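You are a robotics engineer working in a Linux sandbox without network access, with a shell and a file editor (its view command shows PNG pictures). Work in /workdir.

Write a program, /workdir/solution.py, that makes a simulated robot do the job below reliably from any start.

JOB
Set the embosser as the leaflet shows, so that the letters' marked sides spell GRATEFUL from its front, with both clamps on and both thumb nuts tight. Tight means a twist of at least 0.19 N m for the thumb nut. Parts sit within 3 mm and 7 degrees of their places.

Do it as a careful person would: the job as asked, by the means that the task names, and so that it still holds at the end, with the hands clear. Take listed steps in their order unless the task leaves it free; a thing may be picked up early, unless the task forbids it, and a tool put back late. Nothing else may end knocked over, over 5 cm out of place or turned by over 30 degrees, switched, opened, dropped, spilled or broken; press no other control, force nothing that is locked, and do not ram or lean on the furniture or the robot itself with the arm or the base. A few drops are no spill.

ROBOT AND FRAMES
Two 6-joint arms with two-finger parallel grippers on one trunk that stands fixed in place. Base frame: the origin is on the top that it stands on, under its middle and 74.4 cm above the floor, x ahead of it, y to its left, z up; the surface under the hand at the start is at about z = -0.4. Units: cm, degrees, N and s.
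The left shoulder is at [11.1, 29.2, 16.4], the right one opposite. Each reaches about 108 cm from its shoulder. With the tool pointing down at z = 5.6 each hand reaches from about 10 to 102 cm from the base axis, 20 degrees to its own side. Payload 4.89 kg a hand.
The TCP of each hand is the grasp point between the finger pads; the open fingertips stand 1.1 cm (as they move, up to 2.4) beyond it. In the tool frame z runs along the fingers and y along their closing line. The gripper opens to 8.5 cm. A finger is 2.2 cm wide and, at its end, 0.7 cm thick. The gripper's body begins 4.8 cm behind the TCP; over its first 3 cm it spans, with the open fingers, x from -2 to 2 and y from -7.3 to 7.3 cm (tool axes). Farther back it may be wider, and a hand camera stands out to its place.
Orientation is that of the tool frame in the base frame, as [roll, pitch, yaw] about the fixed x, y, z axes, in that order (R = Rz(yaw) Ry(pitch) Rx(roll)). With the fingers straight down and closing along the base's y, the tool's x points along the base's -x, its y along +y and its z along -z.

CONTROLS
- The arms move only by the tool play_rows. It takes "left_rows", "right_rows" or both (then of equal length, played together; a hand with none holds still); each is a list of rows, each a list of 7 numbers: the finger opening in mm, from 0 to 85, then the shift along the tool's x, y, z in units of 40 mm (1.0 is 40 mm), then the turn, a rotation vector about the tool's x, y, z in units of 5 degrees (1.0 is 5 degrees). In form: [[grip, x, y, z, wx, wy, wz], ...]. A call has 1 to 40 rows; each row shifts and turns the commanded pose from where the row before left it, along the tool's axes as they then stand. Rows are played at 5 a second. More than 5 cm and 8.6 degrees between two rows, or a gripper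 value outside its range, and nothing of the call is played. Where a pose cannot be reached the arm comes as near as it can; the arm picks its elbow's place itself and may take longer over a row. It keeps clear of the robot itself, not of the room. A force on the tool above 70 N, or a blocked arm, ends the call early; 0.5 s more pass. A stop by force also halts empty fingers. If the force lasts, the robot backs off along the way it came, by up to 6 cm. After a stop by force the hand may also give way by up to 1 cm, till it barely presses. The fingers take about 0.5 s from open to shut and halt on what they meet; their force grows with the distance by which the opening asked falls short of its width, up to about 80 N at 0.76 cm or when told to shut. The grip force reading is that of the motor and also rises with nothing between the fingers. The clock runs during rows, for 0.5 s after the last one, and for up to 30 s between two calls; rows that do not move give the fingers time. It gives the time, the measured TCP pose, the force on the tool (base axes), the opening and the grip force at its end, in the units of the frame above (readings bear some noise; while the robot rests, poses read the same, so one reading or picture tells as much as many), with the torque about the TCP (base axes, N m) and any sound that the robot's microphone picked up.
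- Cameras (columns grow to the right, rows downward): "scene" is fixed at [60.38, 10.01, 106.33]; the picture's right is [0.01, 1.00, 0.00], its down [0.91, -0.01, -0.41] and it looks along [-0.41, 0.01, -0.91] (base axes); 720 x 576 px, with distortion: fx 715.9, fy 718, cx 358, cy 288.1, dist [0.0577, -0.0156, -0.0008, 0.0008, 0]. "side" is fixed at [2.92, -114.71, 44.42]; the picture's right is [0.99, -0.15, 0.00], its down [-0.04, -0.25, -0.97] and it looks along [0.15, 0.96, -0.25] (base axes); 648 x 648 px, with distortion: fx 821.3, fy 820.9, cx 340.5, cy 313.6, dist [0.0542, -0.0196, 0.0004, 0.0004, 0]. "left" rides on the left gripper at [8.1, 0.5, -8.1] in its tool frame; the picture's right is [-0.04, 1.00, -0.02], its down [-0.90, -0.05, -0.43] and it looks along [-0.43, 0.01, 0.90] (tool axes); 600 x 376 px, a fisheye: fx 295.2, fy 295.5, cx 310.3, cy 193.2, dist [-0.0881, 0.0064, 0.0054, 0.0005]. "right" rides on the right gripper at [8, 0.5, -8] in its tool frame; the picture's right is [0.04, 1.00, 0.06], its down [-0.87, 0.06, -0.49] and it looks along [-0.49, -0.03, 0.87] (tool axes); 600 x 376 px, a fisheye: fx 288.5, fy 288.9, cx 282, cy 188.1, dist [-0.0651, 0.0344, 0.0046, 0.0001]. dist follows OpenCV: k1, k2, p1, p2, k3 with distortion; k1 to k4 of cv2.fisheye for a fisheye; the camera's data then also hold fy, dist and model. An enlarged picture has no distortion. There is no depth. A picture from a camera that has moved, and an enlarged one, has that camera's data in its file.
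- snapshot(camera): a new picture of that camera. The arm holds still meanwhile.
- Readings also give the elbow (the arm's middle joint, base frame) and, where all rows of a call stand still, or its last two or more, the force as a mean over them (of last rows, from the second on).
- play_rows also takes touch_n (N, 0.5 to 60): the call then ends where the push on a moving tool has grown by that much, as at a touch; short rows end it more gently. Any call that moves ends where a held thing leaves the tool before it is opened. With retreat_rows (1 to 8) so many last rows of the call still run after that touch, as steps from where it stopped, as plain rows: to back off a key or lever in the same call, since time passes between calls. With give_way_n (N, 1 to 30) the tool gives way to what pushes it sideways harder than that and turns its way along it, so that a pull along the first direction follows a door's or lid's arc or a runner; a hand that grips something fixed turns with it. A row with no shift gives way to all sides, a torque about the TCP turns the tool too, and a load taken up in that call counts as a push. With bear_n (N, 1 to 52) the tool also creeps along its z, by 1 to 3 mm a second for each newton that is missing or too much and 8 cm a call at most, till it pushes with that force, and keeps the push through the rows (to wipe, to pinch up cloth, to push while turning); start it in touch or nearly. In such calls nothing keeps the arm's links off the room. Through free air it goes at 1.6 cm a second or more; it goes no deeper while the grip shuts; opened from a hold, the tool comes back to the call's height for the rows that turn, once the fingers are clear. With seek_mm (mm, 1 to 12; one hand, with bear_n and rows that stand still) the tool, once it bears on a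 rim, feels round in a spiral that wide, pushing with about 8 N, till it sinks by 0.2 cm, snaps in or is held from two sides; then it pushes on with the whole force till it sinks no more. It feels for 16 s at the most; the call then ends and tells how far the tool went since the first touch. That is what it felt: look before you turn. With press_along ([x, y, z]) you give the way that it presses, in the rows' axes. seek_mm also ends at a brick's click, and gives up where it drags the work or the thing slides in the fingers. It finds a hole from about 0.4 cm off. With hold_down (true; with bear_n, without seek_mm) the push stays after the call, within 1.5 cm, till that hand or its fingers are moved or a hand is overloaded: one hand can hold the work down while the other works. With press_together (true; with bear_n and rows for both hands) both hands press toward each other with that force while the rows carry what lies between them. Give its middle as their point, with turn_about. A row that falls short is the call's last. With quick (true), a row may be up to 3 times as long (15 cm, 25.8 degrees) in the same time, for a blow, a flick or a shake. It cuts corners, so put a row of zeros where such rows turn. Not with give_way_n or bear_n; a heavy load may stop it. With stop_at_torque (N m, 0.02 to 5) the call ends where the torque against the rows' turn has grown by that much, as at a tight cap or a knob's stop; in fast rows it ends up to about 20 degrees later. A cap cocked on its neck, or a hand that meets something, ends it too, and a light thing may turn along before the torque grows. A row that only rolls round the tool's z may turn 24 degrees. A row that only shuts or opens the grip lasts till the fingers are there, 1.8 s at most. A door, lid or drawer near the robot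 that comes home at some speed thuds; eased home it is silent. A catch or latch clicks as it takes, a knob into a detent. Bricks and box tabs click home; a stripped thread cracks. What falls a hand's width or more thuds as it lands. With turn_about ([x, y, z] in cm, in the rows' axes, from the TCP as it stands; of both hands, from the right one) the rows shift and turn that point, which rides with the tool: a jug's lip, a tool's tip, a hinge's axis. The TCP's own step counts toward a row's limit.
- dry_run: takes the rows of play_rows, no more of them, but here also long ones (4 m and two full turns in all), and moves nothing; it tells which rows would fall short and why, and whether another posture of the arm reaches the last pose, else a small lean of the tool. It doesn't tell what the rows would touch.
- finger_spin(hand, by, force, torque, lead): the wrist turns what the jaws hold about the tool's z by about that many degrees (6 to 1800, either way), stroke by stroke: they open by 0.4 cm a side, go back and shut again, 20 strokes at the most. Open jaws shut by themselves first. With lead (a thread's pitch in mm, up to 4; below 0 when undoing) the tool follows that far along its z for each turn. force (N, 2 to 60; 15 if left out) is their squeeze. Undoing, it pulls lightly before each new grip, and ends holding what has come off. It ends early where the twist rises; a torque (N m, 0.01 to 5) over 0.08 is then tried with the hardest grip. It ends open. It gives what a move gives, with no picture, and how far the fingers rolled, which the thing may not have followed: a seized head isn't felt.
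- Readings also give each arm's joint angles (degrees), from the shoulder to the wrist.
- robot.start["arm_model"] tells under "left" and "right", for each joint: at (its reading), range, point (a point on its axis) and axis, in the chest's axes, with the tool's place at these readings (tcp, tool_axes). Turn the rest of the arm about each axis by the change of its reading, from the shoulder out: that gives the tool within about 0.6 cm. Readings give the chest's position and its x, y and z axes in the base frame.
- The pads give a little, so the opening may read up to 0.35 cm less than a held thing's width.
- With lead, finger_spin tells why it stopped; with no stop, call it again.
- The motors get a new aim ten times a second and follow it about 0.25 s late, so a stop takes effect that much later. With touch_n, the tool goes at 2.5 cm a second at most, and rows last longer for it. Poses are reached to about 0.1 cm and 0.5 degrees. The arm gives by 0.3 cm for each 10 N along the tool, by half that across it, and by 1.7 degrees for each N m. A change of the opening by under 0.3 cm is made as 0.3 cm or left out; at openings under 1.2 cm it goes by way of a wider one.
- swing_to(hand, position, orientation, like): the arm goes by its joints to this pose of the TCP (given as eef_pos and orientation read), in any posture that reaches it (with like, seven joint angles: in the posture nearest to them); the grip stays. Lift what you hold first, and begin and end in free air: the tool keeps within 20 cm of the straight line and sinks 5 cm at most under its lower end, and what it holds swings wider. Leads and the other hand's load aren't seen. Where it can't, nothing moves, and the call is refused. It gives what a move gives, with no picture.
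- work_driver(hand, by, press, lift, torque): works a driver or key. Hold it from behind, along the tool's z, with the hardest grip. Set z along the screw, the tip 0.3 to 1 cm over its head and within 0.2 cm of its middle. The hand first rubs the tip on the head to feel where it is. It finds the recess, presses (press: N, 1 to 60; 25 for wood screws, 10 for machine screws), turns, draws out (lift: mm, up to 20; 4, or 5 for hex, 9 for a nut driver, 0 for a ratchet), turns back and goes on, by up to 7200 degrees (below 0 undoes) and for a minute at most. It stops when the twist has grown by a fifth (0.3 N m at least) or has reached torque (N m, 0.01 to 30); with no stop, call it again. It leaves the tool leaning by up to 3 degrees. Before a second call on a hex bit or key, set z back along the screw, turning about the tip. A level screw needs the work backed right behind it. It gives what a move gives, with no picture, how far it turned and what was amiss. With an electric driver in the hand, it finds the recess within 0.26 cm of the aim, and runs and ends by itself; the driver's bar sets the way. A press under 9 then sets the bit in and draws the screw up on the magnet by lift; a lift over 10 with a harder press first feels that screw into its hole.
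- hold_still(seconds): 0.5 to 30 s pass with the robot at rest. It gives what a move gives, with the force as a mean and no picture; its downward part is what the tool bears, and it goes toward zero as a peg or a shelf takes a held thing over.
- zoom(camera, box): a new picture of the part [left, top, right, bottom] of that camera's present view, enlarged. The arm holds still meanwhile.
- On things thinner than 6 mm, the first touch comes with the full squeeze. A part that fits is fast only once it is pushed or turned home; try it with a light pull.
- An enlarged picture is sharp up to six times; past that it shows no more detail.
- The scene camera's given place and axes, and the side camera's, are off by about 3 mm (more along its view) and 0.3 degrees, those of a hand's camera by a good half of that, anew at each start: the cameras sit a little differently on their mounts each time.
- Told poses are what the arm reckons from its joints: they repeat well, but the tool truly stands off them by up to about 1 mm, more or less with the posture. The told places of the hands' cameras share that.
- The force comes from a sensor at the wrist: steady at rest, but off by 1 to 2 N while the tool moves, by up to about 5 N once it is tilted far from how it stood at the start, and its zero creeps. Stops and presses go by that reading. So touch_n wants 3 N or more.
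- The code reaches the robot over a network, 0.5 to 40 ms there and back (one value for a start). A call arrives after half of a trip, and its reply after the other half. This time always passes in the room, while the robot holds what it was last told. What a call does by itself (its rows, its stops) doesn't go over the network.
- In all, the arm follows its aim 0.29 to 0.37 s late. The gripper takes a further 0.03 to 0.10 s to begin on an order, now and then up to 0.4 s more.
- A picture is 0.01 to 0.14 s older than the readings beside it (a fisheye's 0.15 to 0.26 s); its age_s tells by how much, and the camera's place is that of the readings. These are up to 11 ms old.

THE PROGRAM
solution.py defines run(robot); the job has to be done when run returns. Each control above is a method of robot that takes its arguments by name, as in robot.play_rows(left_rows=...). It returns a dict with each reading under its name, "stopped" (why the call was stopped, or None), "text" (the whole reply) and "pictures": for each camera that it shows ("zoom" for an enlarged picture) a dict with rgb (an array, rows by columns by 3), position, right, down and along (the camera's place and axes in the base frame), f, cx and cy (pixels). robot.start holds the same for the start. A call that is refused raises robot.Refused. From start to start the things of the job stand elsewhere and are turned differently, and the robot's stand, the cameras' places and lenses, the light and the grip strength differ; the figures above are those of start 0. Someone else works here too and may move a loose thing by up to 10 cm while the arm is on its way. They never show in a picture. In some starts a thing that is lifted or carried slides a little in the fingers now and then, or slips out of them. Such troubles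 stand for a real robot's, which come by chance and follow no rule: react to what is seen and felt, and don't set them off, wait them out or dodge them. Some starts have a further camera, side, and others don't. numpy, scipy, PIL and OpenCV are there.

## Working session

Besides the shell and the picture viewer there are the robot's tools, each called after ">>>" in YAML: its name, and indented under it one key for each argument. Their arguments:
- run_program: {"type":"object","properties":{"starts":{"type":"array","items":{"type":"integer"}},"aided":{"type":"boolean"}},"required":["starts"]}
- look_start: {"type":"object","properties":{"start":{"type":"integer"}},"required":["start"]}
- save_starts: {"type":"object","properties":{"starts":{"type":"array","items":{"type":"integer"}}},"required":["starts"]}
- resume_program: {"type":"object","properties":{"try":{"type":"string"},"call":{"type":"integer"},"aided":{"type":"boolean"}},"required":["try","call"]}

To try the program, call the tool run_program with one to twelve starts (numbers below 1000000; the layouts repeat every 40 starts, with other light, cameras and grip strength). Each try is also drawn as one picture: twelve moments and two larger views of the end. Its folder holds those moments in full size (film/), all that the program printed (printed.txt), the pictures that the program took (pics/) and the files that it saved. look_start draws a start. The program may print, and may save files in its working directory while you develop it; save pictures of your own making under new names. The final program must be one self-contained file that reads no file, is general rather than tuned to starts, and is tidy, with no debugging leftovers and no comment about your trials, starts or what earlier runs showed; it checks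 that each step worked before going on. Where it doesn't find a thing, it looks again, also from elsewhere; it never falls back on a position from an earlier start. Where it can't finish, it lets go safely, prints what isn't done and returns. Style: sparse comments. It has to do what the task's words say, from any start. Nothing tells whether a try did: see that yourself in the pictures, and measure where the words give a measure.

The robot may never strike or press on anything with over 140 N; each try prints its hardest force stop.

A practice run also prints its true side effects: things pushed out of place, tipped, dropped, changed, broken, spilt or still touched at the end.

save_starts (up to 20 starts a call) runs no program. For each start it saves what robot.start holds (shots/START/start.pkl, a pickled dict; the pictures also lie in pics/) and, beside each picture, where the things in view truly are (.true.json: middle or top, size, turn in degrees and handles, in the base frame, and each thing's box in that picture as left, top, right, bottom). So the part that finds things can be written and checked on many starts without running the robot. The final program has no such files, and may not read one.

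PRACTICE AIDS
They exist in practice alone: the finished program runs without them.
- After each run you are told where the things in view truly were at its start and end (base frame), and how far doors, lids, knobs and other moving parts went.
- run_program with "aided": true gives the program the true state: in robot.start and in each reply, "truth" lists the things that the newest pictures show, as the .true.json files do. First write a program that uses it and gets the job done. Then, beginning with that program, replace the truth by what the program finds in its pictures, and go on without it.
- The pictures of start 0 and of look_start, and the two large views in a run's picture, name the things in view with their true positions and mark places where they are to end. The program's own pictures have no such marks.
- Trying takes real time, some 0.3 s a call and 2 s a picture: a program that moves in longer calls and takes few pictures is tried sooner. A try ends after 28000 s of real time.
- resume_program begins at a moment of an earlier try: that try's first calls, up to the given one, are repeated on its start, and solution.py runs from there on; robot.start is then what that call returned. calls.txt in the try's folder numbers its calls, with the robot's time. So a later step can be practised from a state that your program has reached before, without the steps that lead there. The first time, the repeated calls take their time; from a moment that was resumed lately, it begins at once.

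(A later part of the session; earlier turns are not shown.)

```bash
        rise = ground + height + 1.1 * abs(axes[2, 0]) + (half[1] + 1) * abs(axes[2, 1]) - handle[2, 3]
        tips = offset * level + rise / upward[2] * upward
        local = face - tips @ axes
        area = 0.01 * np.sum((np.abs(local[:, 0]) < 1.1) & (local[:, 2] < 0))
        if area > 0.4:
            origin = handle[:3, 3] + tips - tip_reach(2 * half[1]) * axes[:, 2]
            found.append((0.2 * abs(offset) - np.log(area), frame(axes, origin)))
    return sorted(found, key=lambda entry: entry[0])


def grasps(part, places, obstacles, lean, suits):
    """For each handle, either way round, the best grasp that keeps the hand off the obstacles and that suits."""
    for (place, half), sign in itertools.product(places, (1, -1)):
        handle, width = part.pose @ place, 2 * half[1]
        across = sign * handle[:3, 1]
        if abs(across[2]) > 0.65:
            continue
        level = unit(np.cross(UP, across))
        axes = np.stack([level, across, np.cross(level, across)], 1) @ turn(y=lean)[:3, :3]
        found = []
        for cost, tool in pad_places(handle, half, axes, part.points[:, 2].min()):
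            hold = invert(part.pose) @ tool
            if len(found) < 4 and suits(hold, width):
                for spare in (0.9, 0.6, 0.4):
                    room = clearance(tool, width + spare, obstacles)
                    if room > 0.1:
                        found.append(Grasp(hold, width, width + spare,
                                           cost + 0.3 / spare + 0.08 / min(room, 1.0) + 4 * abs(across[2])))
                        break
        if found:
            yield min(found, key=lambda grasp: grasp.cost)
E
cat > src/70_bench.py <<'E'


# ---------------------------------------------------------------- what is where

@dataclass(eq=False)
class Slot:
    name: str
    kind: str
    x: float
    z: float = 0.0
    yaw: float = 0.0
    seen: np.ndarray = None     # the pose, in the rail's frame, of the part that was seen in it
    tight: bool = False

    @property
    def done(self):
        return self.seen is not None and (self.kind != "nut" or self.tight)


def list_slots():
    """The places to fill, in the leaflet's order."""
    row = STUD_X - BLOCK_END
    widths = np.array([WIDTHS[letter] for letter in WORD])
    gap = (2 * row - widths.sum()) / (len(WORD) + 1)
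    middles = np.cumsum(widths + gap) - widths / 2 - row
    return [Slot("left clamp", "clamp", -STUD_X),
            *(Slot(f"letter {letter}", letter, x) for letter, x in zip(WORD, middles)),
            Slot("right clamp", "clamp", STUD_X, yaw=180),
            Slot("left thumb nut", "nut", -STUD_X, TONGUE_HEIGHT),
            Slot("right thumb nut", "nut", STUD_X, TONGUE_HEIGHT)]


class Bench:
    """Keeps track of the rail and the parts by looking."""

    FIELD = 12.0    # half the side of the square that one wide picture covers

    def __init__(self, robot):
        self.robot = robot
        self.arms = [Arm(robot, side) for side in ("left", "right")]
        self.slots = list_slots()
        self.loose = []
        self.strays = []    # (kind, place) of parts that went missing there
        self.bumps = []     # points at which the fingers met something unseen
        self.active = self.finder = self.ground = self.rail = self.scale = None

    @property
    def table(self):
        return self.rail[2, 3] - RAIL_HEIGHT * self.scale

    def seat(self, slot):
        return self.rail @ shift(slot.x * self.scale, 0, slot.z * self.scale) @ turn(z=slot.yaw)

    def seated(self):
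        return [self.finder.part(slot.kind, self.rail @ slot.seen) for slot in self.slots if slot.seen is not None]

    def neighbours(self, place):
        return [part for part in self.loose + self.seated() if 0.8 < np.linalg.norm(part.middle - place) < 11]

    def screens(self, arm, place):
        """The fingers and the parts round a place, which may hide what is there."""
        return [(finger_shape(arm.width), arm.pose), *((part.shape, part.pose) for part in self.neighbours(place))]

    def obstacles(self, place, but=None):
        """Points on the rail and on the parts round a place."""
        top = level_grid([0, 0, 0], *self.scale * RAIL_HALF, 0.5).reshape(-1, 3)
        points = np.concatenate([apply(self.rail, rail_shape(self.scale).points), apply(self.rail, top), *self.bumps,
                                 *(part.points for part in self.neighbours(place) if part is not but)])
        return points[np.linalg.norm(points - place, axis=1) < 6.5 + 1.5 * np.maximum(points[:, 2] - place[2], 0)]

    def near_rail(self, point, margin=0.0):
        return bool(np.all(np.abs(apply(invert(self.rail), point)[:2]) < self.scale * RAIL_HALF + margin))

    def risk(self, arm, pose):
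        """How deep the hand or wrist may reach into other things; infinite if it would meet the table."""
        hull = arm.hull(pose)
        return np.inf if hull[:, 2].min() < self.table + 1.5 else max(1.0 - self.ground.headroom(hull), 0.0)

    # taking pictures

    def use(self, arm):
        for other in self.arms:
            if other is not arm:
                other.park()
        self.active = arm

    def overview(self):
        self.use(None)
        return View(self.robot.snapshot(camera="scene")["pictures"]["scene"])

    def sweep(self):
        """Pictures from each hand, high over its side of the bench."""
        for arm in self.arms:
            self.use(arm)
            for bearing in (-55, -15, 25, 65):
                place = arm.base * [1, 1, 0] + 40 * toward(bearing * arm.mirror) + arm.HIGH * UP
                arm.go(arm.pose_from(place, -UP, 0.0), arm.HIGH)
                yield arm.snapshot()

    def arms_for(self, place):
        return sorted(self.arms, key=lambda arm: abs(level_gap(arm.base, place) - 45) - 12 * (arm is self.active))

    def picture(self, arms, target, distance, radius, yaw=None, lean=0.0):
        """An enlarged picture of the target by the first of the arms that can get one, or None."""
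        for arm in arms:
            options = arm.viewpoints(target, distance, heading(arm.base - target) if yaw is None else yaw, lean)
            rated = sorted(((off + 15 * self.risk(arm, pose), pose) for off, pose in options), key=lambda entry: entry[0])
            for pose in [pose for cost, pose in rated[:6] + rated[6:30:4] if cost < np.inf]:
                self.use(arm)
                if arm.reaches(pose):
                    arm.opening = 8.5
                    arm.go(pose, self.table + (13 if level_gap(arm.pose[:3, 3], pose[:3, 3]) < 25 else 25))
                    if arm.fix_share < 0.88:
                        arm.calibrate(arm.snapshot())
                    return arm.zoom(target, radius)
        return None

    # the rail

    def survey(self):
        overview = self.overview()
        for view in itertools.chain([overview], self.sweep()):
            for middle, direction in stripe_places(view, [42, 0, RAIL_HEIGHT - 0.4], 45, 110)[:4]:
                score, self.rail, self.scale = match_rail(view, middle, direction)
                note('rail', score, self.rail[:3, 3], heading(self.rail[:3, 0]), self.scale)  #DEV
                if score > 0.14:
                    self.ground = Ground(view, self.rail, self.scale)
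                    self.measure()
                    return
        raise Trouble("the embosser was not found")

    def measure(self):
        arms = self.arms_for(self.rail[:3, 3])
        views = [self.picture(arms, apply(self.rail, [end * STUD_X * self.scale, 0, 0]), 19, 6.0,
                              heading(-self.rail[:3, 1])) for end in (-1, 1)]
        if None in views:
            raise Trouble("no hand gets near the embosser")
        self.rail, self.scale = measure_rail(views, self.rail, self.scale)
        self.finder = Finder(self.scale)
        note('RAIL', self.active.side, self.rail[:3, 3], heading(self.rail[:3, 0]), self.scale)  #DEV
        keep('cal', rail=self.rail, scale=self.scale)  #DEV

    def drift(self, view, slot, screens):
        """The small move that takes the reckoned rail to where the view shows it at the slot."""
        pose, share = best_fit([view], rail_shape(self.scale), self.rail, self.seat(slot), nudges(ys=(-0.13, 0, 0.13)),
                               [0.1, 0.1, 0.1, 0, 0, 0.2], screens)
        drift = pose @ invert(self.rail)
        note('  drift', pose_error(self.seat(slot), drift @ self.seat(slot)) * [1, 1, 1, 5, 5, 5], share)  #DEV
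        return drift if share > 0.5 and pose_gap(self.seat(slot), drift @ self.seat(slot)) < 0.5 else np.eye(4)

    def check(self, view, slot):
        """Whether the view shows the right part sitting in the slot; the slot is marked accordingly."""
        seat = self.seat(slot)
        part = self.finder.part(slot.kind, shift(z=0.45 * (slot.kind == "nut" and not slot.tight)) @ seat)
        screens = self.screens(self.active, part.middle)
        drift = self.drift(view, slot, screens + [(part.shape, part.pose)])
        screens.append((rail_shape(self.scale), drift @ self.rail))
        if slot.kind == "nut":
            changes, spread = nudges(zs=(-0.45, -0.2, 0, 0.2, 0.45)), [0.03, 0.03, 0.3, 0, 0, 0]
        else:
            changes, spread = nudges((-0.3, -0.15, 0, 0.15, 0.3)), [0.2, 0.1, 0, 0, 0, 2]
        part = replace(part, pose=drift @ part.pose).fitted([view], changes, spread, screens, self.rail[:3, :3])
        error = pose_error(drift @ seat, part.pose)
        likeness = self.finder.likeness(view, part, screens) if slot.kind in WIDTHS else 1.0
        keep('seat', view=view, part=part, tool=self.active.pose, width=self.active.width)  #DEV
        note('SEAT', slot.name, (error * [1, 1, 1, 5, 5, 5])[[0, 1, 2, 5]], part.score, likeness, self.active.reply['time'])  #DEV
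        sits = part.score > 0.55 and (likeness or 0.0) > 0.75 and np.hypot(*error[:2]) < 0.3
        slot.seen = invert(drift @ self.rail) @ part.pose if sits else None
        slot.tight = slot.tight and sits and error[2] < 0.3
        if not sits:
            self.strays.append((slot.kind, part.middle))
        return sits

    def review(self):
        """Looks along the rail whether every part is still in its slot."""
        for x in (-8.0, 0.0, 8.0):
            slots = [slot for slot in self.slots if slot.seen is not None and -4 <= slot.x - x < 4]
            if slots:
                target = apply(self.rail, [x * self.scale, 0, 2.0])
                view = self.picture(self.arms_for(target), target, 19, 5.5, heading(-self.rail[:3, 1]))
                if view is None:
                    raise Trouble("no hand gets near the embosser")
                for slot in slots:
                    self.check(view, slot)

    # the loose parts

    def take_stock(self, view, place):
        """Replaces what is known of the upright parts round the place by what the view shows."""
        floor = np.array([*place[:2], self.table + TRAY_FLOOR])
        keep('stock', view=view, floor=floor)  #DEV
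        certain = self.seated() + [part for part in self.loose if part.inspected]
        found = []
        for part in self.finder.standing(view, floor, self.FIELD):
            raised = part.slid_to(self.rail[2, 3], view.eye)
            part = raised if self.near_rail(raised.middle) else part
            if not repeats(part, certain):
                found.append(part)
        for part in [part for part in self.loose if not part.inspected]:
            same = [new for new in found if new.kind == part.kind]
            if np.abs(part.middle - floor).max() < self.FIELD - 2 and view.inside(view.project(part.middle), 80):
                self.forget(part, missing=not repeats(part, same))
            elif part.overlaps(found) or repeats(part, same) and same[0].score > part.score - 0.15:
                self.forget(part, missing=False)
        self.loose += [part for part in found if not repeats(part, self.loose)]
        note('stock', place[:2], ' '.join(f'{p.kind}:{r:.2f}/{p.score:.2f}' for r, p in self.finder.rated if p in found), '|', ' '.join(f'{p.kind}:{r:.2f}/{p.score:.2f}' for r, p in self.finder.rated if r > (.82 if p.kind in WIDTHS else .55) and p.score > .35 and not p.overlaps(found + certain)))  #DEV

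    def forget(self, part, missing):
        self.loose.remove(part)
        if missing:
            self.strays.append((part.kind, part.middle))

    def look(self, place, arm=None):
        target = np.array([*place[:2], self.table + 2])
        view = self.picture(sorted(self.arms_for(place), key=lambda other: other is not arm), target, 44, self.FIELD + 1)
        if view is not None:
            self.take_stock(view, target)

    def circle(self, target, distance, radius):
        """Slanting views of the target from all round."""
        arms = self.arms_for(target)
        views = [self.picture(arms, target, distance, radius, heading(arms[0].base - target) + yaw, -20)
                 for yaw in (-135, -45, 45, 135)]
        for view in views: keep('circle', view=view, target=target, radius=radius) if view else None  #DEV
        return [view for view in views if view is not None]

    def inspect(self, place, kind):
        """Looks for a part that may have toppled or landed on something round the place."""
        known = self.loose + self.seated()
        floor = np.array([*place[:2], self.table + TRAY_FLOOR])
        views = self.circle(floor + UP, 34, self.FIELD - 1)
        rises = np.arange(-0.45, 4.2 if self.near_rail(place, 10) else 0.7, 0.15)
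        guesses = self.finder.lying(views, kind, floor, self.FIELD - 2, rises, known) if len(views) > 1 else []
        tried = []
        for guess in guesses:
            if guess.score < 0.4 or guess.overlaps(tried):
                continue
            tried.append(guess)
            views = self.circle(guess.middle, 22, guess.shape.radius + 2)
            floor = np.array([*guess.middle[:2], guess.points[:, 2].min()])
            kinds = {kind} | {other for other, _ in self.strays if {kind, other} <= set(WIDTHS) and self.lacks(other)}
            parts = [part for other in kinds if len(views) > 1
                     for part in self.finder.lying(views, other, floor, 1.2, np.arange(-0.75, 0.8, 0.15), known)]
            part = max(parts, key=lambda part: part.score, default=None)
            if part is not None and part.score > 0.55:
                note('FOUND', part.kind, part.score, part.middle, part.pose[2, :3], part.points[:, 2].min() - self.table)  #DEV
                self.loose.append(replace(part, inspected=True))
                if part.kind == kind:
                    return

    def lacks(self, kind):
        needed = sum(slot.kind == kind and slot.seen is None for slot in self.slots)
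        return sum(part.kind == kind for part in self.loose) < needed

    def searches(self, kind):
        """Ever wider looks for a part, one at each turn."""
        for place in self.ground.trays:
            yield self.look(place)
        self.ground = Ground(self.overview(), self.rail, self.scale)
        last = [place for other, place in self.strays if other == kind][-1:]
        grid = apply(self.rail, level_grid([0, -3, 0], 51, 17, 17).reshape(-1, 3))
        places = self.ground.trays + sorted(grid, key=lambda place: level_gap(place, (last or [self.rail[:3, 3]])[0]))
        for place in last + places:
            yield self.look(place)
        for place in last + places[:10]:
            yield self.inspect(place, kind)

    def find(self, kind):
        """The loose parts of the kind. One that went missing is looked for first, as it may lie in the way."""
        for stray in [stray for stray in self.strays[::-1] if stray[0] == kind][:2]:
            if self.lacks(kind):
                self.look(stray[1])
            if self.lacks(kind):
                self.inspect(stray[1], kind)
        for _ in itertools.chain([None], self.searches(kind)):
            parts = [part for part in self.loose if part.kind == kind]
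            if parts:
                self.strays = [stray for stray in self.strays if stray[0] != kind]
                return [part for part in parts if self.near_rail(part.middle)] or parts
        raise Lost(f"no loose {kind} was found")

    def close_look(self, arm, part):
        """The part as it is seen from just above it."""
        view, screens = arm.zoom(part.middle, part.shape.radius + 1.2), self.screens(arm, part.middle)
        screens.append((rail_shape(self.scale), self.rail))
        keep('close', view=view, part=part, tool=arm.pose, width=arm.width)  #DEV
        changes = nudges((-0.3, 0, 0.3), (-0.3, 0, 0.3))
        close = part.fitted([view], changes, [0.3, 0.3, 0 if part.inspected else 0.3, 0, 0, 4], screens)
        note('  close', part.kind, pose_error(part.pose, close.pose), 'z', close.pose[2, 3] - self.table, close.score, self.finder.likeness(view, close, screens))  #DEV
        if not part.inspected:
            levels = [self.rail[2, 3]] if self.near_rail(close.middle) else [self.table, self.table + TRAY_FLOOR]
            level = min(levels, key=lambda z: abs(z - close.pose[2, 3] - 0.05))
            if abs(level - close.pose[2, 3]) < 0.4:
                close = close.slid_to(level, view.eye).fitted([view], nudges(), [0.1, 0.1, 0, 0, 0, 2], screens)
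        if close.score < (0.45 if part.inspected else 0.58) or pose_gap(close.pose, part.pose) > 1.5:
            self.forget(part, missing=True)
            raise Trouble("the part is no longer where it was seen")
        return close
E
cat > src/75_plan.py <<'E'


# ---------------------------------------------------------------- planning

@dataclass(eq=False)
class Plan:
    arm: Arm
    part: Part
    grasp: Grasp
    goal: np.ndarray    # where the part is to go
    cost: float = 0.0

    @property
    def tools(self):
        return self.part.pose @ self.grasp.hold, self.goal @ self.grasp.hold


class Planner:
    """Chooses the arm and the grasp."""

    LEANS = (0, 12, 24, -12, 36, -24)
    ROLLING_LEANS = (0, 15, 30, 45, 60, -15, -30)

    def __init__(self, bench):
        self.bench = bench

    def strain(self, arm, tool):
        """A cost for being near the end of the arm's range or near other things."""
        room = arm.reach_room(tool)
        return np.inf if room < 0.6 else 1.0 / room + 0.5 * self.bench.risk(arm, tool)

    def first_workable(self, plans):
        """The first plan that the robot itself finds in reach."""
        verdicts = {}

        def reached(arm, tool):
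            key = arm.side, tool.round(2).tobytes()
            if key not in verdicts:
                self.bench.use(arm)
                verdicts[key] = len(verdicts) < 60 and arm.reaches(tool)
            return verdicts[key]

        return next((plan for plan in plans if all(reached(plan.arm, tool) for tool in plan.tools)), None)

    def to_slot(self, part, slot, lean, obstacles):
        """Grasps in which an upright part goes into its slot, with the fingers across the channel, and that goal."""
        bench = self.bench
        seat = bench.seat(slot)
        there = bench.obstacles(apply(seat, part.shape.middle), part)
        places = [place for place in handles(part.kind, bench.scale) if slot.kind == "nut" or place[0][1, 1] > 0.9]

        def goals(hold):
            return [seat @ turn(z=side - heading(hold[:3, 1])) for side in (90, -90)] if slot.kind == "nut" else [seat]

        def suits(hold, width):
            tool = goals(hold)[0] @ hold
            return lean_of(tool) < 46 and all(clearance(tool, width + spare, there) > 0.17 for spare in (-0.1, 0.7))

        return [(grasp, goal) for grasp in grasps(part, places, obstacles, lean, suits) for goal in goals(grasp.hold)]

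    def direct(self, parts, slot):
        """Plans that take one of the parts straight to the slot, the plainest first."""
        bench = self.bench
        for lean in self.LEANS:
            plans = [Plan(arm, part, grasp, goal) for part in parts if part.rolls == 0
                     for grasp, goal in self.to_slot(part, slot, lean, bench.obstacles(part.middle))
                     for arm in bench.arms]
            for plan in plans:
                plan.cost = (plan.grasp.cost + sum(self.strain(plan.arm, tool) for tool in plan.tools)
                             + 0.4 * (plan.arm is not bench.active))
            yield from cheapest(plans, lambda plan: (plan.arm, plan.part), 4)

    def detours(self, parts, slot):
        """Plans that set a part down on a bare spot, rolled or turned so that it can be taken better from there."""
        bench = self.bench
        bench.ground = Ground(bench.overview(), bench.rail, bench.scale)
        model = bench.finder.part(slot.kind, bench.seat(slot))
        finals = [Plan(arm, model, grasp, goal, grasp.cost + abs(lean) / 15) for lean in self.LEANS
                  for grasp, goal in self.to_slot(model, slot, lean, np.zeros((0, 3)))[:2] for arm in bench.arms]
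        finals = [plan for plan in finals if self.strain(plan.arm, plan.tools[1]) < np.inf and plan.arm.reaches(plan.tools[1])]
        plans = []
        for part in parts:
            spots = bench.ground.spots(part.middle, model.middle)
            note('spots', *spots, 'finals', len(finals))  #DEV
            for rest, rolls in rests(part.kind):
                if rolls <= part.rolls:
                    goals = [resting(part.shape, rest, spot, yaw) for spot in spots for yaw in range(0, 360, 30)]
                    prospects = [6 * rolls + self.prospect(goal, rolls, finals) for goal in goals]
                    plans += self.set_downs(part, rest, list(zip(goals, prospects)))
        yield from cheapest(plans, lambda plan: (plan.arm, plan.grasp), 4)

    def prospect(self, pose, rolls, finals):
        """The cost of taking a part further from this pose."""
        if rolls == 0:
            upright = pose if pose[2, 2] > 0 else flipped_nut(pose, self.bench.scale)
            return min((plan.cost + self.strain(plan.arm, upright @ plan.grasp.hold) for plan in finals), default=np.inf)
        tool = pointing_down(pose[:3, 3] + 2.5 * UP, heading(pose[:3, 2 if rolls == 1 else 1]), -30)
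        return min(self.strain(arm, tool) for arm in self.bench.arms)

    def set_downs(self, part, rest, goals):
        """Plans that take the part to the goals, which all have it lie the same way up."""
        bench = self.bench
        sample_goal = resting(part.shape, rest, [0, 0, 0], 0)

        def suits(hold, width):
            tool = sample_goal @ hold
            return lean_of(tool) < 64 and tool[2, 0] > -0.58 and lowest(tool, width) > 0.25

        plans = []
        for lean in self.ROLLING_LEANS:
            for grasp in grasps(part, handles(part.kind, bench.scale), bench.obstacles(part.middle), lean, suits):
                leaning = (abs(lean) + lean_of(sample_goal @ grasp.hold)) / 40
                for arm in bench.arms:
                    cost = grasp.cost + leaning + self.strain(arm, part.pose @ grasp.hold)
                    plans += [Plan(arm, part, grasp, goal, cost + prospect + self.strain(arm, goal @ grasp.hold))
                              for goal, prospect in goals if cost + prospect < np.inf]
        return plans

    def stroke(self, slot):
        """An arm and an arc of tool poses, clockwise from above, over which its fingers can turn the slot's nut."""
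        bench = self.bench
        nut = bench.finder.part("nut", bench.seat(slot))
        obstacles = bench.obstacles(nut.middle)
        arcs = []
        for lean, arm in itertools.product(self.LEANS, bench.arms):
            for grasp in grasps(nut, handles("nut", bench.scale)[:1], obstacles, lean, lambda hold, width: True):
                poses = [nut.pose @ turn(z=angle) @ grasp.hold for angle in range(40, -41, -8)]
                strains = [self.strain(arm, pose) if clearance(pose, grasp.width + 0.6, obstacles) > 0.12 else np.inf
                           for pose in poses]
                for usable, run in itertools.groupby(zip(strains, poses), lambda entry: entry[0] < np.inf):
                    costs, arc = zip(*run)
                    if usable and len(arc) > 4:
                        cost = grasp.cost + abs(lean) / 15 + max(costs) + 0.4 * (arm is not bench.active)
                        arcs.append((cost - 2 * np.log(len(arc)), arm, arc))
        for _, arm, arc in sorted(arcs, key=lambda entry: entry[0]):
            bench.use(arm)
            for piece in (arc, arc[:len(arc) // 2 + 1], arc[len(arc) // 2:]):
                if len(piece) > 4 and arm.reaches(piece[0]) and arm.reaches(piece[-1]):
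                    return arm, piece
        raise Trouble("no hand can turn the nut")


def cheapest(plans, group, count):
    """The feasible plans by rising cost, no more than so many of each group."""
    taken = Counter()
    for plan in sorted(plans, key=lambda plan: plan.cost):
        taken[group(plan)] += 1
        if plan.cost < np.inf and taken[group(plan)] <= count:
            yield plan
E
cat > src/80_job.py <<'E'


# ---------------------------------------------------------------- the job

class Job:
    SQUEEZE = 0.6   # how far short of a part's width the fingers are sent
    TWIST = 0.3     # N m, with a margin over what counts as tight
    ROUNDS = 14     # tries at one slot, regrasps included

    def __init__(self, robot):
        self.bench = Bench(robot)
        self.planner = Planner(self.bench)
        self.held = None    # the plan of the part that was taken up and not yet let go

    # taking and leaving

    def pick(self, plan):
        bench, arm, grasp = self.bench, plan.arm, plan.grasp
        bench.use(arm)
        arm.opening = grasp.opening
        arm.go(shift(z=4) @ plan.tools[0], bench.table + 25)
        known, plan.part = plan.part, bench.close_look(arm, plan.part)
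        arm.move(shift(z=2.8) @ plan.tools[0])
        if arm.feel(plan.tools[:1], 5):
            fingers = apply(arm.pose, finger_shape(arm.opening).points)
            bench.bumps.append(fingers[fingers[:, 2] < fingers[:, 2].min() + 0.15])
            bench.forget(known, missing=True)
            raise Trouble("the fingers met something beside the part")
        bench.bumps = []
        bench.forget(known, missing=False)
        self.held = plan
        arm.grip(grasp.width - self.SQUEEZE)
        note('  grip', plan.part.middle, heading(plan.part.pose[:3, 0]), arm.width, grasp.width, arm.force, arm.reply[arm.side + '_finger_force'])  #DEV
        grasp.hold = invert(plan.part.pose) @ arm.pose
        if not arm.holding or abs(arm.width - grasp.width) > 0.35:
            raise Trouble("the fingers did not close on the part")

    def carry(self, plan, pose):
        """Lifts the part just clear of what lies on its way and takes it to the pose."""
        ground, arm = self.bench.ground, plan.arm
        way = np.linspace(plan.part.middle, pose[:3, 3], 40)[:, None] + corners([(-2, -2, 0), (2, 2, 0)])
        top = np.clip(ground.tops[ground.cells(way.reshape(-1, 3))].max() - ground.level, ground.ROW, ground.JAR)
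        hang = np.linalg.norm(plan.part.shape.middle - plan.grasp.hold[:3, 3]) + 1.5
        note('  carry top', top)  #DEV
        arm.go(pose @ plan.grasp.hold, self.bench.table + top + hang + 0.9, 2.5)

    def measure_hold(self, plan, view, standing=None):
        """Looks how the part sits in the fingers now; standing gives its height, if that is known."""
        bench, arm = self.bench, plan.arm
        if not arm.holding:
            raise Trouble("the part slipped out of the fingers")
        part = replace(plan.part, pose=arm.pose @ invert(plan.grasp.hold))
        screens = bench.screens(arm, part.middle) + [(rail_shape(bench.scale), bench.rail)]
        keep('held', view=view, part=part, tool=arm.pose, width=arm.width)  #DEV
        axes = turn(z=heading(arm.pose[:3, 1]) - 90)[:3, :3]
        spread = [0.15, 0.1, 0.15, 0.5, 3, 1]
        slides = np.arange(-0.3, 0.31, 0.15)
        if standing is not None:
            part.pose[2, 3], spread[2] = standing, 0
        seen = part.fitted([view], nudges(slides), spread, screens, axes)
        if seen.score < 0.72 and standing is None:
            changes = [step @ turn(y=tilt) for step in nudges(2 * slides, zs=(-1, -0.5, 0)) for tilt in range(-24, 25, 12)]
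            seen = max(seen, part.fitted([view], changes, spread, screens, axes), key=lambda fit: fit.score + 0.05 * (fit is seen))
        note('  held', pose_error(part.pose, seen.pose) * [1, 1, 1, 5, 5, 5], seen.score, bench.finder.likeness(view, seen, screens), arm.width)  #DEV
        if seen.score < 0.5:
            raise Trouble("the part has shifted too far in the fingers")
        plan.grasp.hold = invert(seen.pose) @ arm.pose
        return seen

    def release(self, arm):
        arm.grip(arm.width + 0.6)
        self.held = None
        arm.rise(4, 1.5)

    def set_down(self, plan, pose):
        """Lowers the part at the pose until it touches, and lets it go."""
        arm = plan.arm
        if pose_gap(arm.aim, pose @ plan.grasp.hold) > 1.5:
            self.carry(plan, shift(z=2) @ pose)
        touched = arm.feel([shift(z=-0.6) @ pose @ plan.grasp.hold], 4, 0.25)
        note('  set down', touched, pose_error(pose, arm.pose @ invert(plan.grasp.hold)), arm.force)  #DEV
        self.bench.strays.append((plan.part.kind, apply(pose, plan.part.shape.middle)))
        self.release(arm)

    # filling a slot

    def insert(self, plan, slot):
        bench, arm, grasp = self.bench, plan.arm, plan.grasp
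        axes = bench.rail[:3, :3]
        letter = slot.kind in WIDTHS
        # A part comes down a little to the right of the row; a clamp moves over as soon as it is beside the row.
        aside = 0.35 if letter or slot.yaw else 0.0
        over_row = (FACE_HEIGHT - slot.z) * bench.scale + 0.5
        over_stud = (STUD_HEIGHT - slot.z) * bench.scale + 0.25
        thread = 0.45 * bench.scale if slot.kind == "nut" else 0.0
        goal = plan.goal

        def at(x, y, z):
            return shift(*axes @ [x, y, z]) @ goal

        def offset():
            return ((arm.pose @ invert(grasp.hold))[:3, 3] - goal[:3, 3]) @ axes

        self.carry(plan, at(aside, 0, over_row + 0.6))
        for x, y in ((0, 0), (0, 0), (0.12, 0), (-0.12, 0), (0, 0.12), (0, -0.12), (0.25, 0)):
            middle = apply(goal, plan.part.shape.middle)
            view = arm.zoom(middle + 1.5 * UP, plan.part.shape.radius + 2.5)
            part = self.measure_hold(plan, view)
            goal = bench.drift(view, slot, bench.screens(arm, middle) + [(part.shape, part.pose)]) @ plan.goal
            if clearance(goal @ grasp.hold, arm.width + 0.3, bench.obstacles(middle)) < -0.1 \
                    or self.planner.strain(arm, goal @ grasp.hold) == np.inf and pose_gap(at(*offset()), part.pose) > 1:
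                raise Trouble("the part has shifted too far in the fingers")
            arm.move(at(aside + x, y, over_row) @ grasp.hold)
            way = [(aside + x, y, over_stud), (aside * letter + x, y, over_stud), (aside * letter + x, y, thread - 0.6)]
            touched = arm.feel([at(*step) @ grasp.hold for step in way], 6 if letter else 4, 0.25)
            note('  down', touched, offset(), arm.force)  #DEV
            if not arm.holding:
                raise Trouble("the part slipped out of the fingers")
            if offset()[2] < thread + 0.38:
                break
            arm.move(at(aside + x, y, over_row + 0.6) @ grasp.hold if offset()[2] > over_stud else
                     shift(z=over_row + 0.6 - offset()[2]) @ arm.aim, step=1.5)
        else:
            raise Trouble("the part did not go down into its place")
        if letter:
            self.measure_hold(plan, arm.zoom(middle, plan.part.shape.radius + 1.0), goal[2, 3] + 0.05)
            touched = arm.feel([shift(*-(offset()[0] + 0.1) * axes[:, 0]) @ arm.aim], 8, 0.2)
            note('  side', touched, offset(), arm.force)  #DEV
        self.release(arm)
        if not bench.check(arm.zoom(middle, plan.part.shape.radius + 2.5), slot):
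            raise Trouble("the part does not sit in its place")

    def fill(self, slot):
        bench, planner = self.bench, self.planner
        parts = bench.find(slot.kind)
        likely = next(planner.direct(parts, slot), None)
        part, arm = (likely.part, likely.arm) if likely else (parts[0], None)
        if not part.inspected:
            bench.look(part.middle, arm)
            parts = bench.find(slot.kind)
        direct = planner.first_workable(planner.direct(parts, slot))
        plan = direct or planner.first_workable(planner.detours(parts, slot))
        if plan is None:
            bench.bumps = []
            for part in parts:
                bench.forget(part, missing=True)
            raise Trouble("no hand can take the part")
        note('PLAN' if direct else 'DETOUR', slot.name, plan.arm.side, plan.grasp.hold[:3, 3], 'lean', *[lean_of(t) * np.sign(t[2, 0]) for t in plan.tools], 'open', plan.grasp.opening - plan.grasp.width, 'cost', plan.grasp.cost, plan.cost, plan.goal[:3, 3], plan.goal[2, :3])  #DEV
        self.pick(plan)
        if direct:
            self.insert(plan, slot)
        else:
            self.set_down(plan, plan.goal)

    # tightening

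    def tighten(self, slot):
        bench = self.bench
        arm, arc = self.planner.stroke(slot)
        note('TURN', slot.name, arm.side, len(arc), lean_of(arc[0]))  #DEV
        nut = bench.finder.part("nut", bench.rail @ slot.seen)
        width = 2 * NUT_RADIUS * bench.scale
        arm.opening = width + 0.6
        arm.go(shift(z=3) @ arc[0], bench.table + (10 if level_gap(arm.pose[:3, 3], nut.middle) < 6 else 25))
        screens = bench.screens(arm, nut.middle) + [(nut.shape, nut.pose)]
        drift = bench.drift(arm.zoom(nut.middle, 4.5), slot, screens)
        arc = [drift @ pose for pose in arc]
        if arm.feel(arc[:1], 5):
            raise Trouble("the fingers met something beside the nut")
        axis = apply(drift, bench.seat(slot)[:3, 3])
        for stroke in range(400 // len(arc)):
            zero = self.regrip(arm, arc, width, 0.35, axis)
            if arm.play(arc[1:], 0, stop_at_torque=0.1) or arm.twist(axis) - zero > 0.1:
                note('  seated', stroke, arm.twist(axis) - zero, arm.force, arm.width, arm.reply['time'])  #DEV
                if self.twist_home(arm, arc, width, axis):
                    slot.tight = True
                    break
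        self.release(arm)
        if not bench.check(arm.zoom(nut.middle, 4.5), slot) or not slot.tight:
            raise Trouble("the nut did not get tight")

    @staticmethod
    def regrip(arm, arc, width, squeeze, axis):
        """Opens, goes back to the arc's beginning and grips the nut; gives the twist read while it was free."""
        arm.grip(width + 0.6)
        arm.play([pose for pose in arc[::-1] if pose_gap(pose, arc[0]) < pose_gap(arm.aim, arc[0]) - 0.1], 0)
        zero = arm.twist(axis)
        arm.grip(width - squeeze)
        if arm.width < width - squeeze + 0.1:
            raise Trouble("the nut is not between the fingers")
        return zero

    def twist_home(self, arm, arc, width, axis):
        """Turns the nut in small steps with a firm grip; tells whether it got tight."""
        zero = self.regrip(arm, arc, width, 0.85, axis)
        twists = []
        for angle in np.arange(1.5, min(8 * (len(arc) - 1), 45), 1.5):
            stopped = arm.play([shift(*axis) @ turn(z=-angle) @ shift(*-axis) @ arc[0]], 2)
            twists.append(arm.twist(axis) - zero)
            if stopped or twists[-1] > self.TWIST:
                break
        note('  twists', np.array(twists), arm.force, arm.reply[arm.side + '_finger_force'])  #DEV
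        return max(twists) > 0.8 * self.TWIST

    # the whole

    def back_off(self):
        """After a step that failed: puts back what is held, or notes where it fell, and lifts the hand."""
        bench, arm, plan = self.bench, self.bench.active, self.held
        if plan is not None and arm.holding:
            try:
                self.set_down(plan, plan.part.pose)
            except Trouble:
                if arm.holding:
                    arm.feel([shift(z=bench.table + 2 - arm.aim[2, 3]) @ arm.aim], 4)
        if self.held is not None:
            behind = plan.part.middle - arm.pose[:3, 3]
            bench.strays.append((plan.part.kind, arm.pose[:3, 3] + behind * min(3.0 / np.hypot(*behind[:2] + 1e-6), 1)))
            self.release(arm)
        elif arm is not None and bench.finder is not None and arm.pose[2, 3] < bench.table + 8:
            self.release(arm)

    def work(self):
        bench = self.bench
        rounds, reviewed = Counter(), True
        while True:
            slot = next((slot for slot in bench.slots if not slot.done), None)
            name = "embosser" if bench.finder is None or not reviewed else slot.name if slot else None
            if name is None:
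                return
            rounds[name] += 1
            if rounds[name] > self.ROUNDS:
                raise Lost(f"too many tries at the {name}")
            try:
                if bench.finder is None:
                    bench.survey()
                elif not reviewed:
                    bench.review()
                    reviewed = True
                elif slot.seen is None:
                    self.fill(slot)
                else:
                    self.tighten(slot)
                    reviewed = not all(other.done for other in bench.slots)
            except Trouble as trouble:
                print(f"{name}: {trouble}")
                keep('trouble', view=bench.active.snapshot()) if bench.active else None  #DEV
                if bench.finder is not None and bench.active is not None:
                    reviewed = reviewed and not bench.near_rail(bench.active.pose[:3, 3], 4)
                self.back_off()

    def leave(self):
        self.back_off()
        for arm in self.bench.arms:
            arm.rise(max(arm.HIGH - arm.aim[2, 3], 0))


def run(robot):
    job = Job(robot)
    for step in (job.work, job.leave):
        try:
            step()
        except (Trouble, Lost, robot.Refused) as trouble:
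            print(f"Stopped: {trouble}")
    missing = [slot.name for slot in job.bench.slots if not slot.done]
    print(f"Not done: {', '.join(missing)}." if missing else "The embosser is set.")
    finish(missing)  #DEV
E
python3 - <<'E'
p='/workdir/src/10_geom.py'; s=open(p).read()
s=s.replace("import itertools\n","import itertools\nfrom collections import Counter\n"); open(p,'w').write(s)
p='/workdir/src/50_arm.py'; s=open(p).read()
s=s.replace('''    # kinematics
''','''    def twist(self, point):
        """The torque on the tool about the upright axis through the point, in N m."""
        return self.torque[2] + np.cross(self.pose[:3, 3] - point, self.force)[2] / 100

    # kinematics
''')
open(p,'w').write(s)
p='/workdir/src/40_models.py'; s=open(p).read()
s=s.replace('''def stripe_places''','''def flipped_nut(pose, scale):
    return pose @ shift(z=NUT_HEIGHT * scale) @ turn(x=180)


def stripe_places''')
open(p,'w').write(s)
p='/workdir/src/70_bench.py'; s=open(p).read()
s=s.replace('''                self.loose.append(replace(part, inspected=True))
''','''                if part.kind == "nut" and part.pose[2, 2] < 0:
                    part.pose = flipped_nut(part.pose, self.scale)
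                self.loose.append(replace(part, inspected=True))
''')
open(p,'w').write(s)
p='/workdir/dev/lib.py'; s=open(p).read()
s=s.replace("spacing,screens,scale)[1]","spacing,screens)[1]")
open(p,'w').write(s)
E
cat > /tmp/v1.py <<'E'
exec(open('/workdir/dev/lib.py').read())
C=pickle.load(open('dev/cands.pkl','rb')); SC=np.load('dev/scales2.npy'); FF={}
for c in C:
    v=View(dict(c['cam'],rgb=cv2.imread(c['file'])[:,:,::-1])); v.pose=c['campose']; s=c['start']; F=FF[s]=FF.get(s) or Finder(SC[s%40])
    p=F.part(c['kind'],c['pose']); c['like']=F.likeness(v,p) or 0; c['col']=F.right_colour(v,p); c['tint']=p.tint
for sel in('clamp','nut','GRATEFUL'):
    for ok in(True,False):
        S=sorted([c for c in C if c['kind'] in sel and c['ok']==ok],key=lambda c:c['like']*(1 if ok else -1))[:12 if ok or len(sel)<8 else 60]
        print(sel,ok,' '.join(f"{c['kind'][0]}{c['like']:.2f}/{c['score']:.2f}"+('' if c['col'] else '!') for c in S))
    note(np.percentile([c['tint'] for c in C if c['kind'] in sel and c['ok']],[0,5,95,100],0).T)
for s in range(0,40):
    class R: start=pickle.load(open(f'shots/{s}/start.pkl','rb'))
    def note(*a): pass
    print(*[round(Arm(R,side).fix_share,2) for side in('left','right')],end=' | ')
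E
python3 /tmp/v1.py; python3 dev/groundtest.py
```

```text
clamp True c0.82/0.76 c0.82/0.75 c0.82/0.72 c0.82/0.77 c0.83/0.77 c0.85/0.71 c0.85/0.69 c0.86/0.65 c0.86/0.71 c0.86/0.67 c0.86/0.70 c0.87/0.80
clamp False c0.70/0.71 c0.66/0.43 c0.66/0.56! c0.65/0.64 c0.61/0.61 c0.60/0.71 c0.59/0.62 c0.55/0.41! c0.53/0.42! c0.53/0.43! c0.52/0.46! c0.47/0.56!
[[-0.046 -0.044 -0.017 -0.009]
 [-0.616 -0.494 -0.215 -0.014]]
nut True n0.79/0.45 n0.87/0.55 n0.92/0.58 n0.93/0.60 n0.93/0.59 n0.93/0.58 n0.93/0.61 n0.93/0.57 n0.94/0.64 n0.94/0.67 n0.94/0.68 n0.94/0.60
nut False n0.64/0.41! n0.63/0.38! n0.55/0.42! n0.50/0.41! n0.50/0.44! n0.47/0.39! n0.47/0.40! n0.39/0.40 n0.39/0.38 n0.38/0.42 n0.37/0.38 n0.36/0.42
[[ 0.107  0.708  1.197  1.218]
 [-0.021  0.123  0.778  0.993]]
GRATEFUL True E0.79/0.72 L0.87/0.74 F0.90/0.71 E0.92/0.86 E0.93/0.89 U0.93/0.67 U0.93/0.73 E0.93/0.88 E0.93/0.82 E0.93/0.81 E0.93/0.82 R0.93/0.91
GRATEFUL False A0.98/0.58 A0.98/0.81 A0.98/0.83 T0.98/0.61 T0.97/0.64 A0.97/0.69 A0.96/0.67 T0.96/0.73 T0.95/0.66 R0.95/0.71 R0.95/0.64 A0.95/0.60 G0.95/0.72 E0.94/0.73 G0.94/0.62 G0.93/0.63 L0.93/0.39! G0.93/0.66 R0.93/0.71 L0.92/0.42 L0.92/0.39 R0.92/0.71 L0.92/0.40! L0.92/0.44 L0.91/0.49 L0.90/0.39! L0.90/0.38 L0.90/0.41! L0.89/0.45 L0.89/0.40 L0.89/0.69 L0.89/0.38! L0.88/0.47! L0.88/0.74 F0.88/0.74 F0.88/0.76 L0.87/0.43 L0.87/0.44 L0.86/0.42 L0.86/0.48! L0.86/0.48 L0.86/0.43! L0.86/0.39! L0.86/0.75 L0.85/0.42 L0.85/0.40! L0.85/0.39! L0.85/0.42 L0.84/0.46 L0.84/0.45 F0.84/0.61 L0.84/0.39! L0.84/0.48 F0.83/0.72 L0.83/0.45 L0.83/0.40! L0.83/0.61 E0.83/0.79 L0.82/0.43! L0.81/0.58
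[[ 0.359  0.384  0.554  0.606]
 [-0.229 -0.115  0.282  0.349]]
0.97 0.96 | 0.98 0.92 | 0.97 0.93 | 0.97 0.98 | 0.92 0.97 | 0.98 0.97 | 0.98 0.97 | 0.96 0.97 | 0.98 0.97 | 0.97 0.98 | 0.97 0.98 | 0.98 0.98 | 0.98 0.97 | 0.96 0.95 | 0.95 0.96 | 0.98 0.98 | 0.99 0.98 | 0.95 0.96 | 0.98 0.97 | 0.96 0.97 | 0.94 0.97 | 0.96 0.98 | 0.97 0.98 | 0.94 0.95 | 0.6 0.98 | 0.97 0.97 | 0.96 0.98 | 0.97 0.97 | 0.98 0.96 | 0.94 0.97 | 0.98 0.98 | 0.98 0.97 | 0.98 0.98 | 0.95 0.97 | 0.97 0.98 | 0.96 0.96 | 0.98 0.96 | 0.97 0.96 | 0.98 0.97 | 0.98 0.98 | 1:4/8 3:3/9 4:2/9 6:3/10 7:3/9 8:3/8 0:2/11 1:3/8 2:4/9 3:2/13 4:2/9 5:2/12 7:2/9 8:3/9 9:3/8 10:4/8 11:2/12 12:2/9 13:2/8 14:3/9 15:4/8 16:2/13 18:2/9 19:2/9 20:2/8 21:2/9 22:2/9 23:3/9 24:2/8 25:2/9 26:2/9 27:3/10 28:2/8 29:2/20 30:3/9 31:2/8 32:2/8 33:3/9 35:2/14 36:2/8 37:2/8 38:2/9 39:2/9 0.09591221809387207
```

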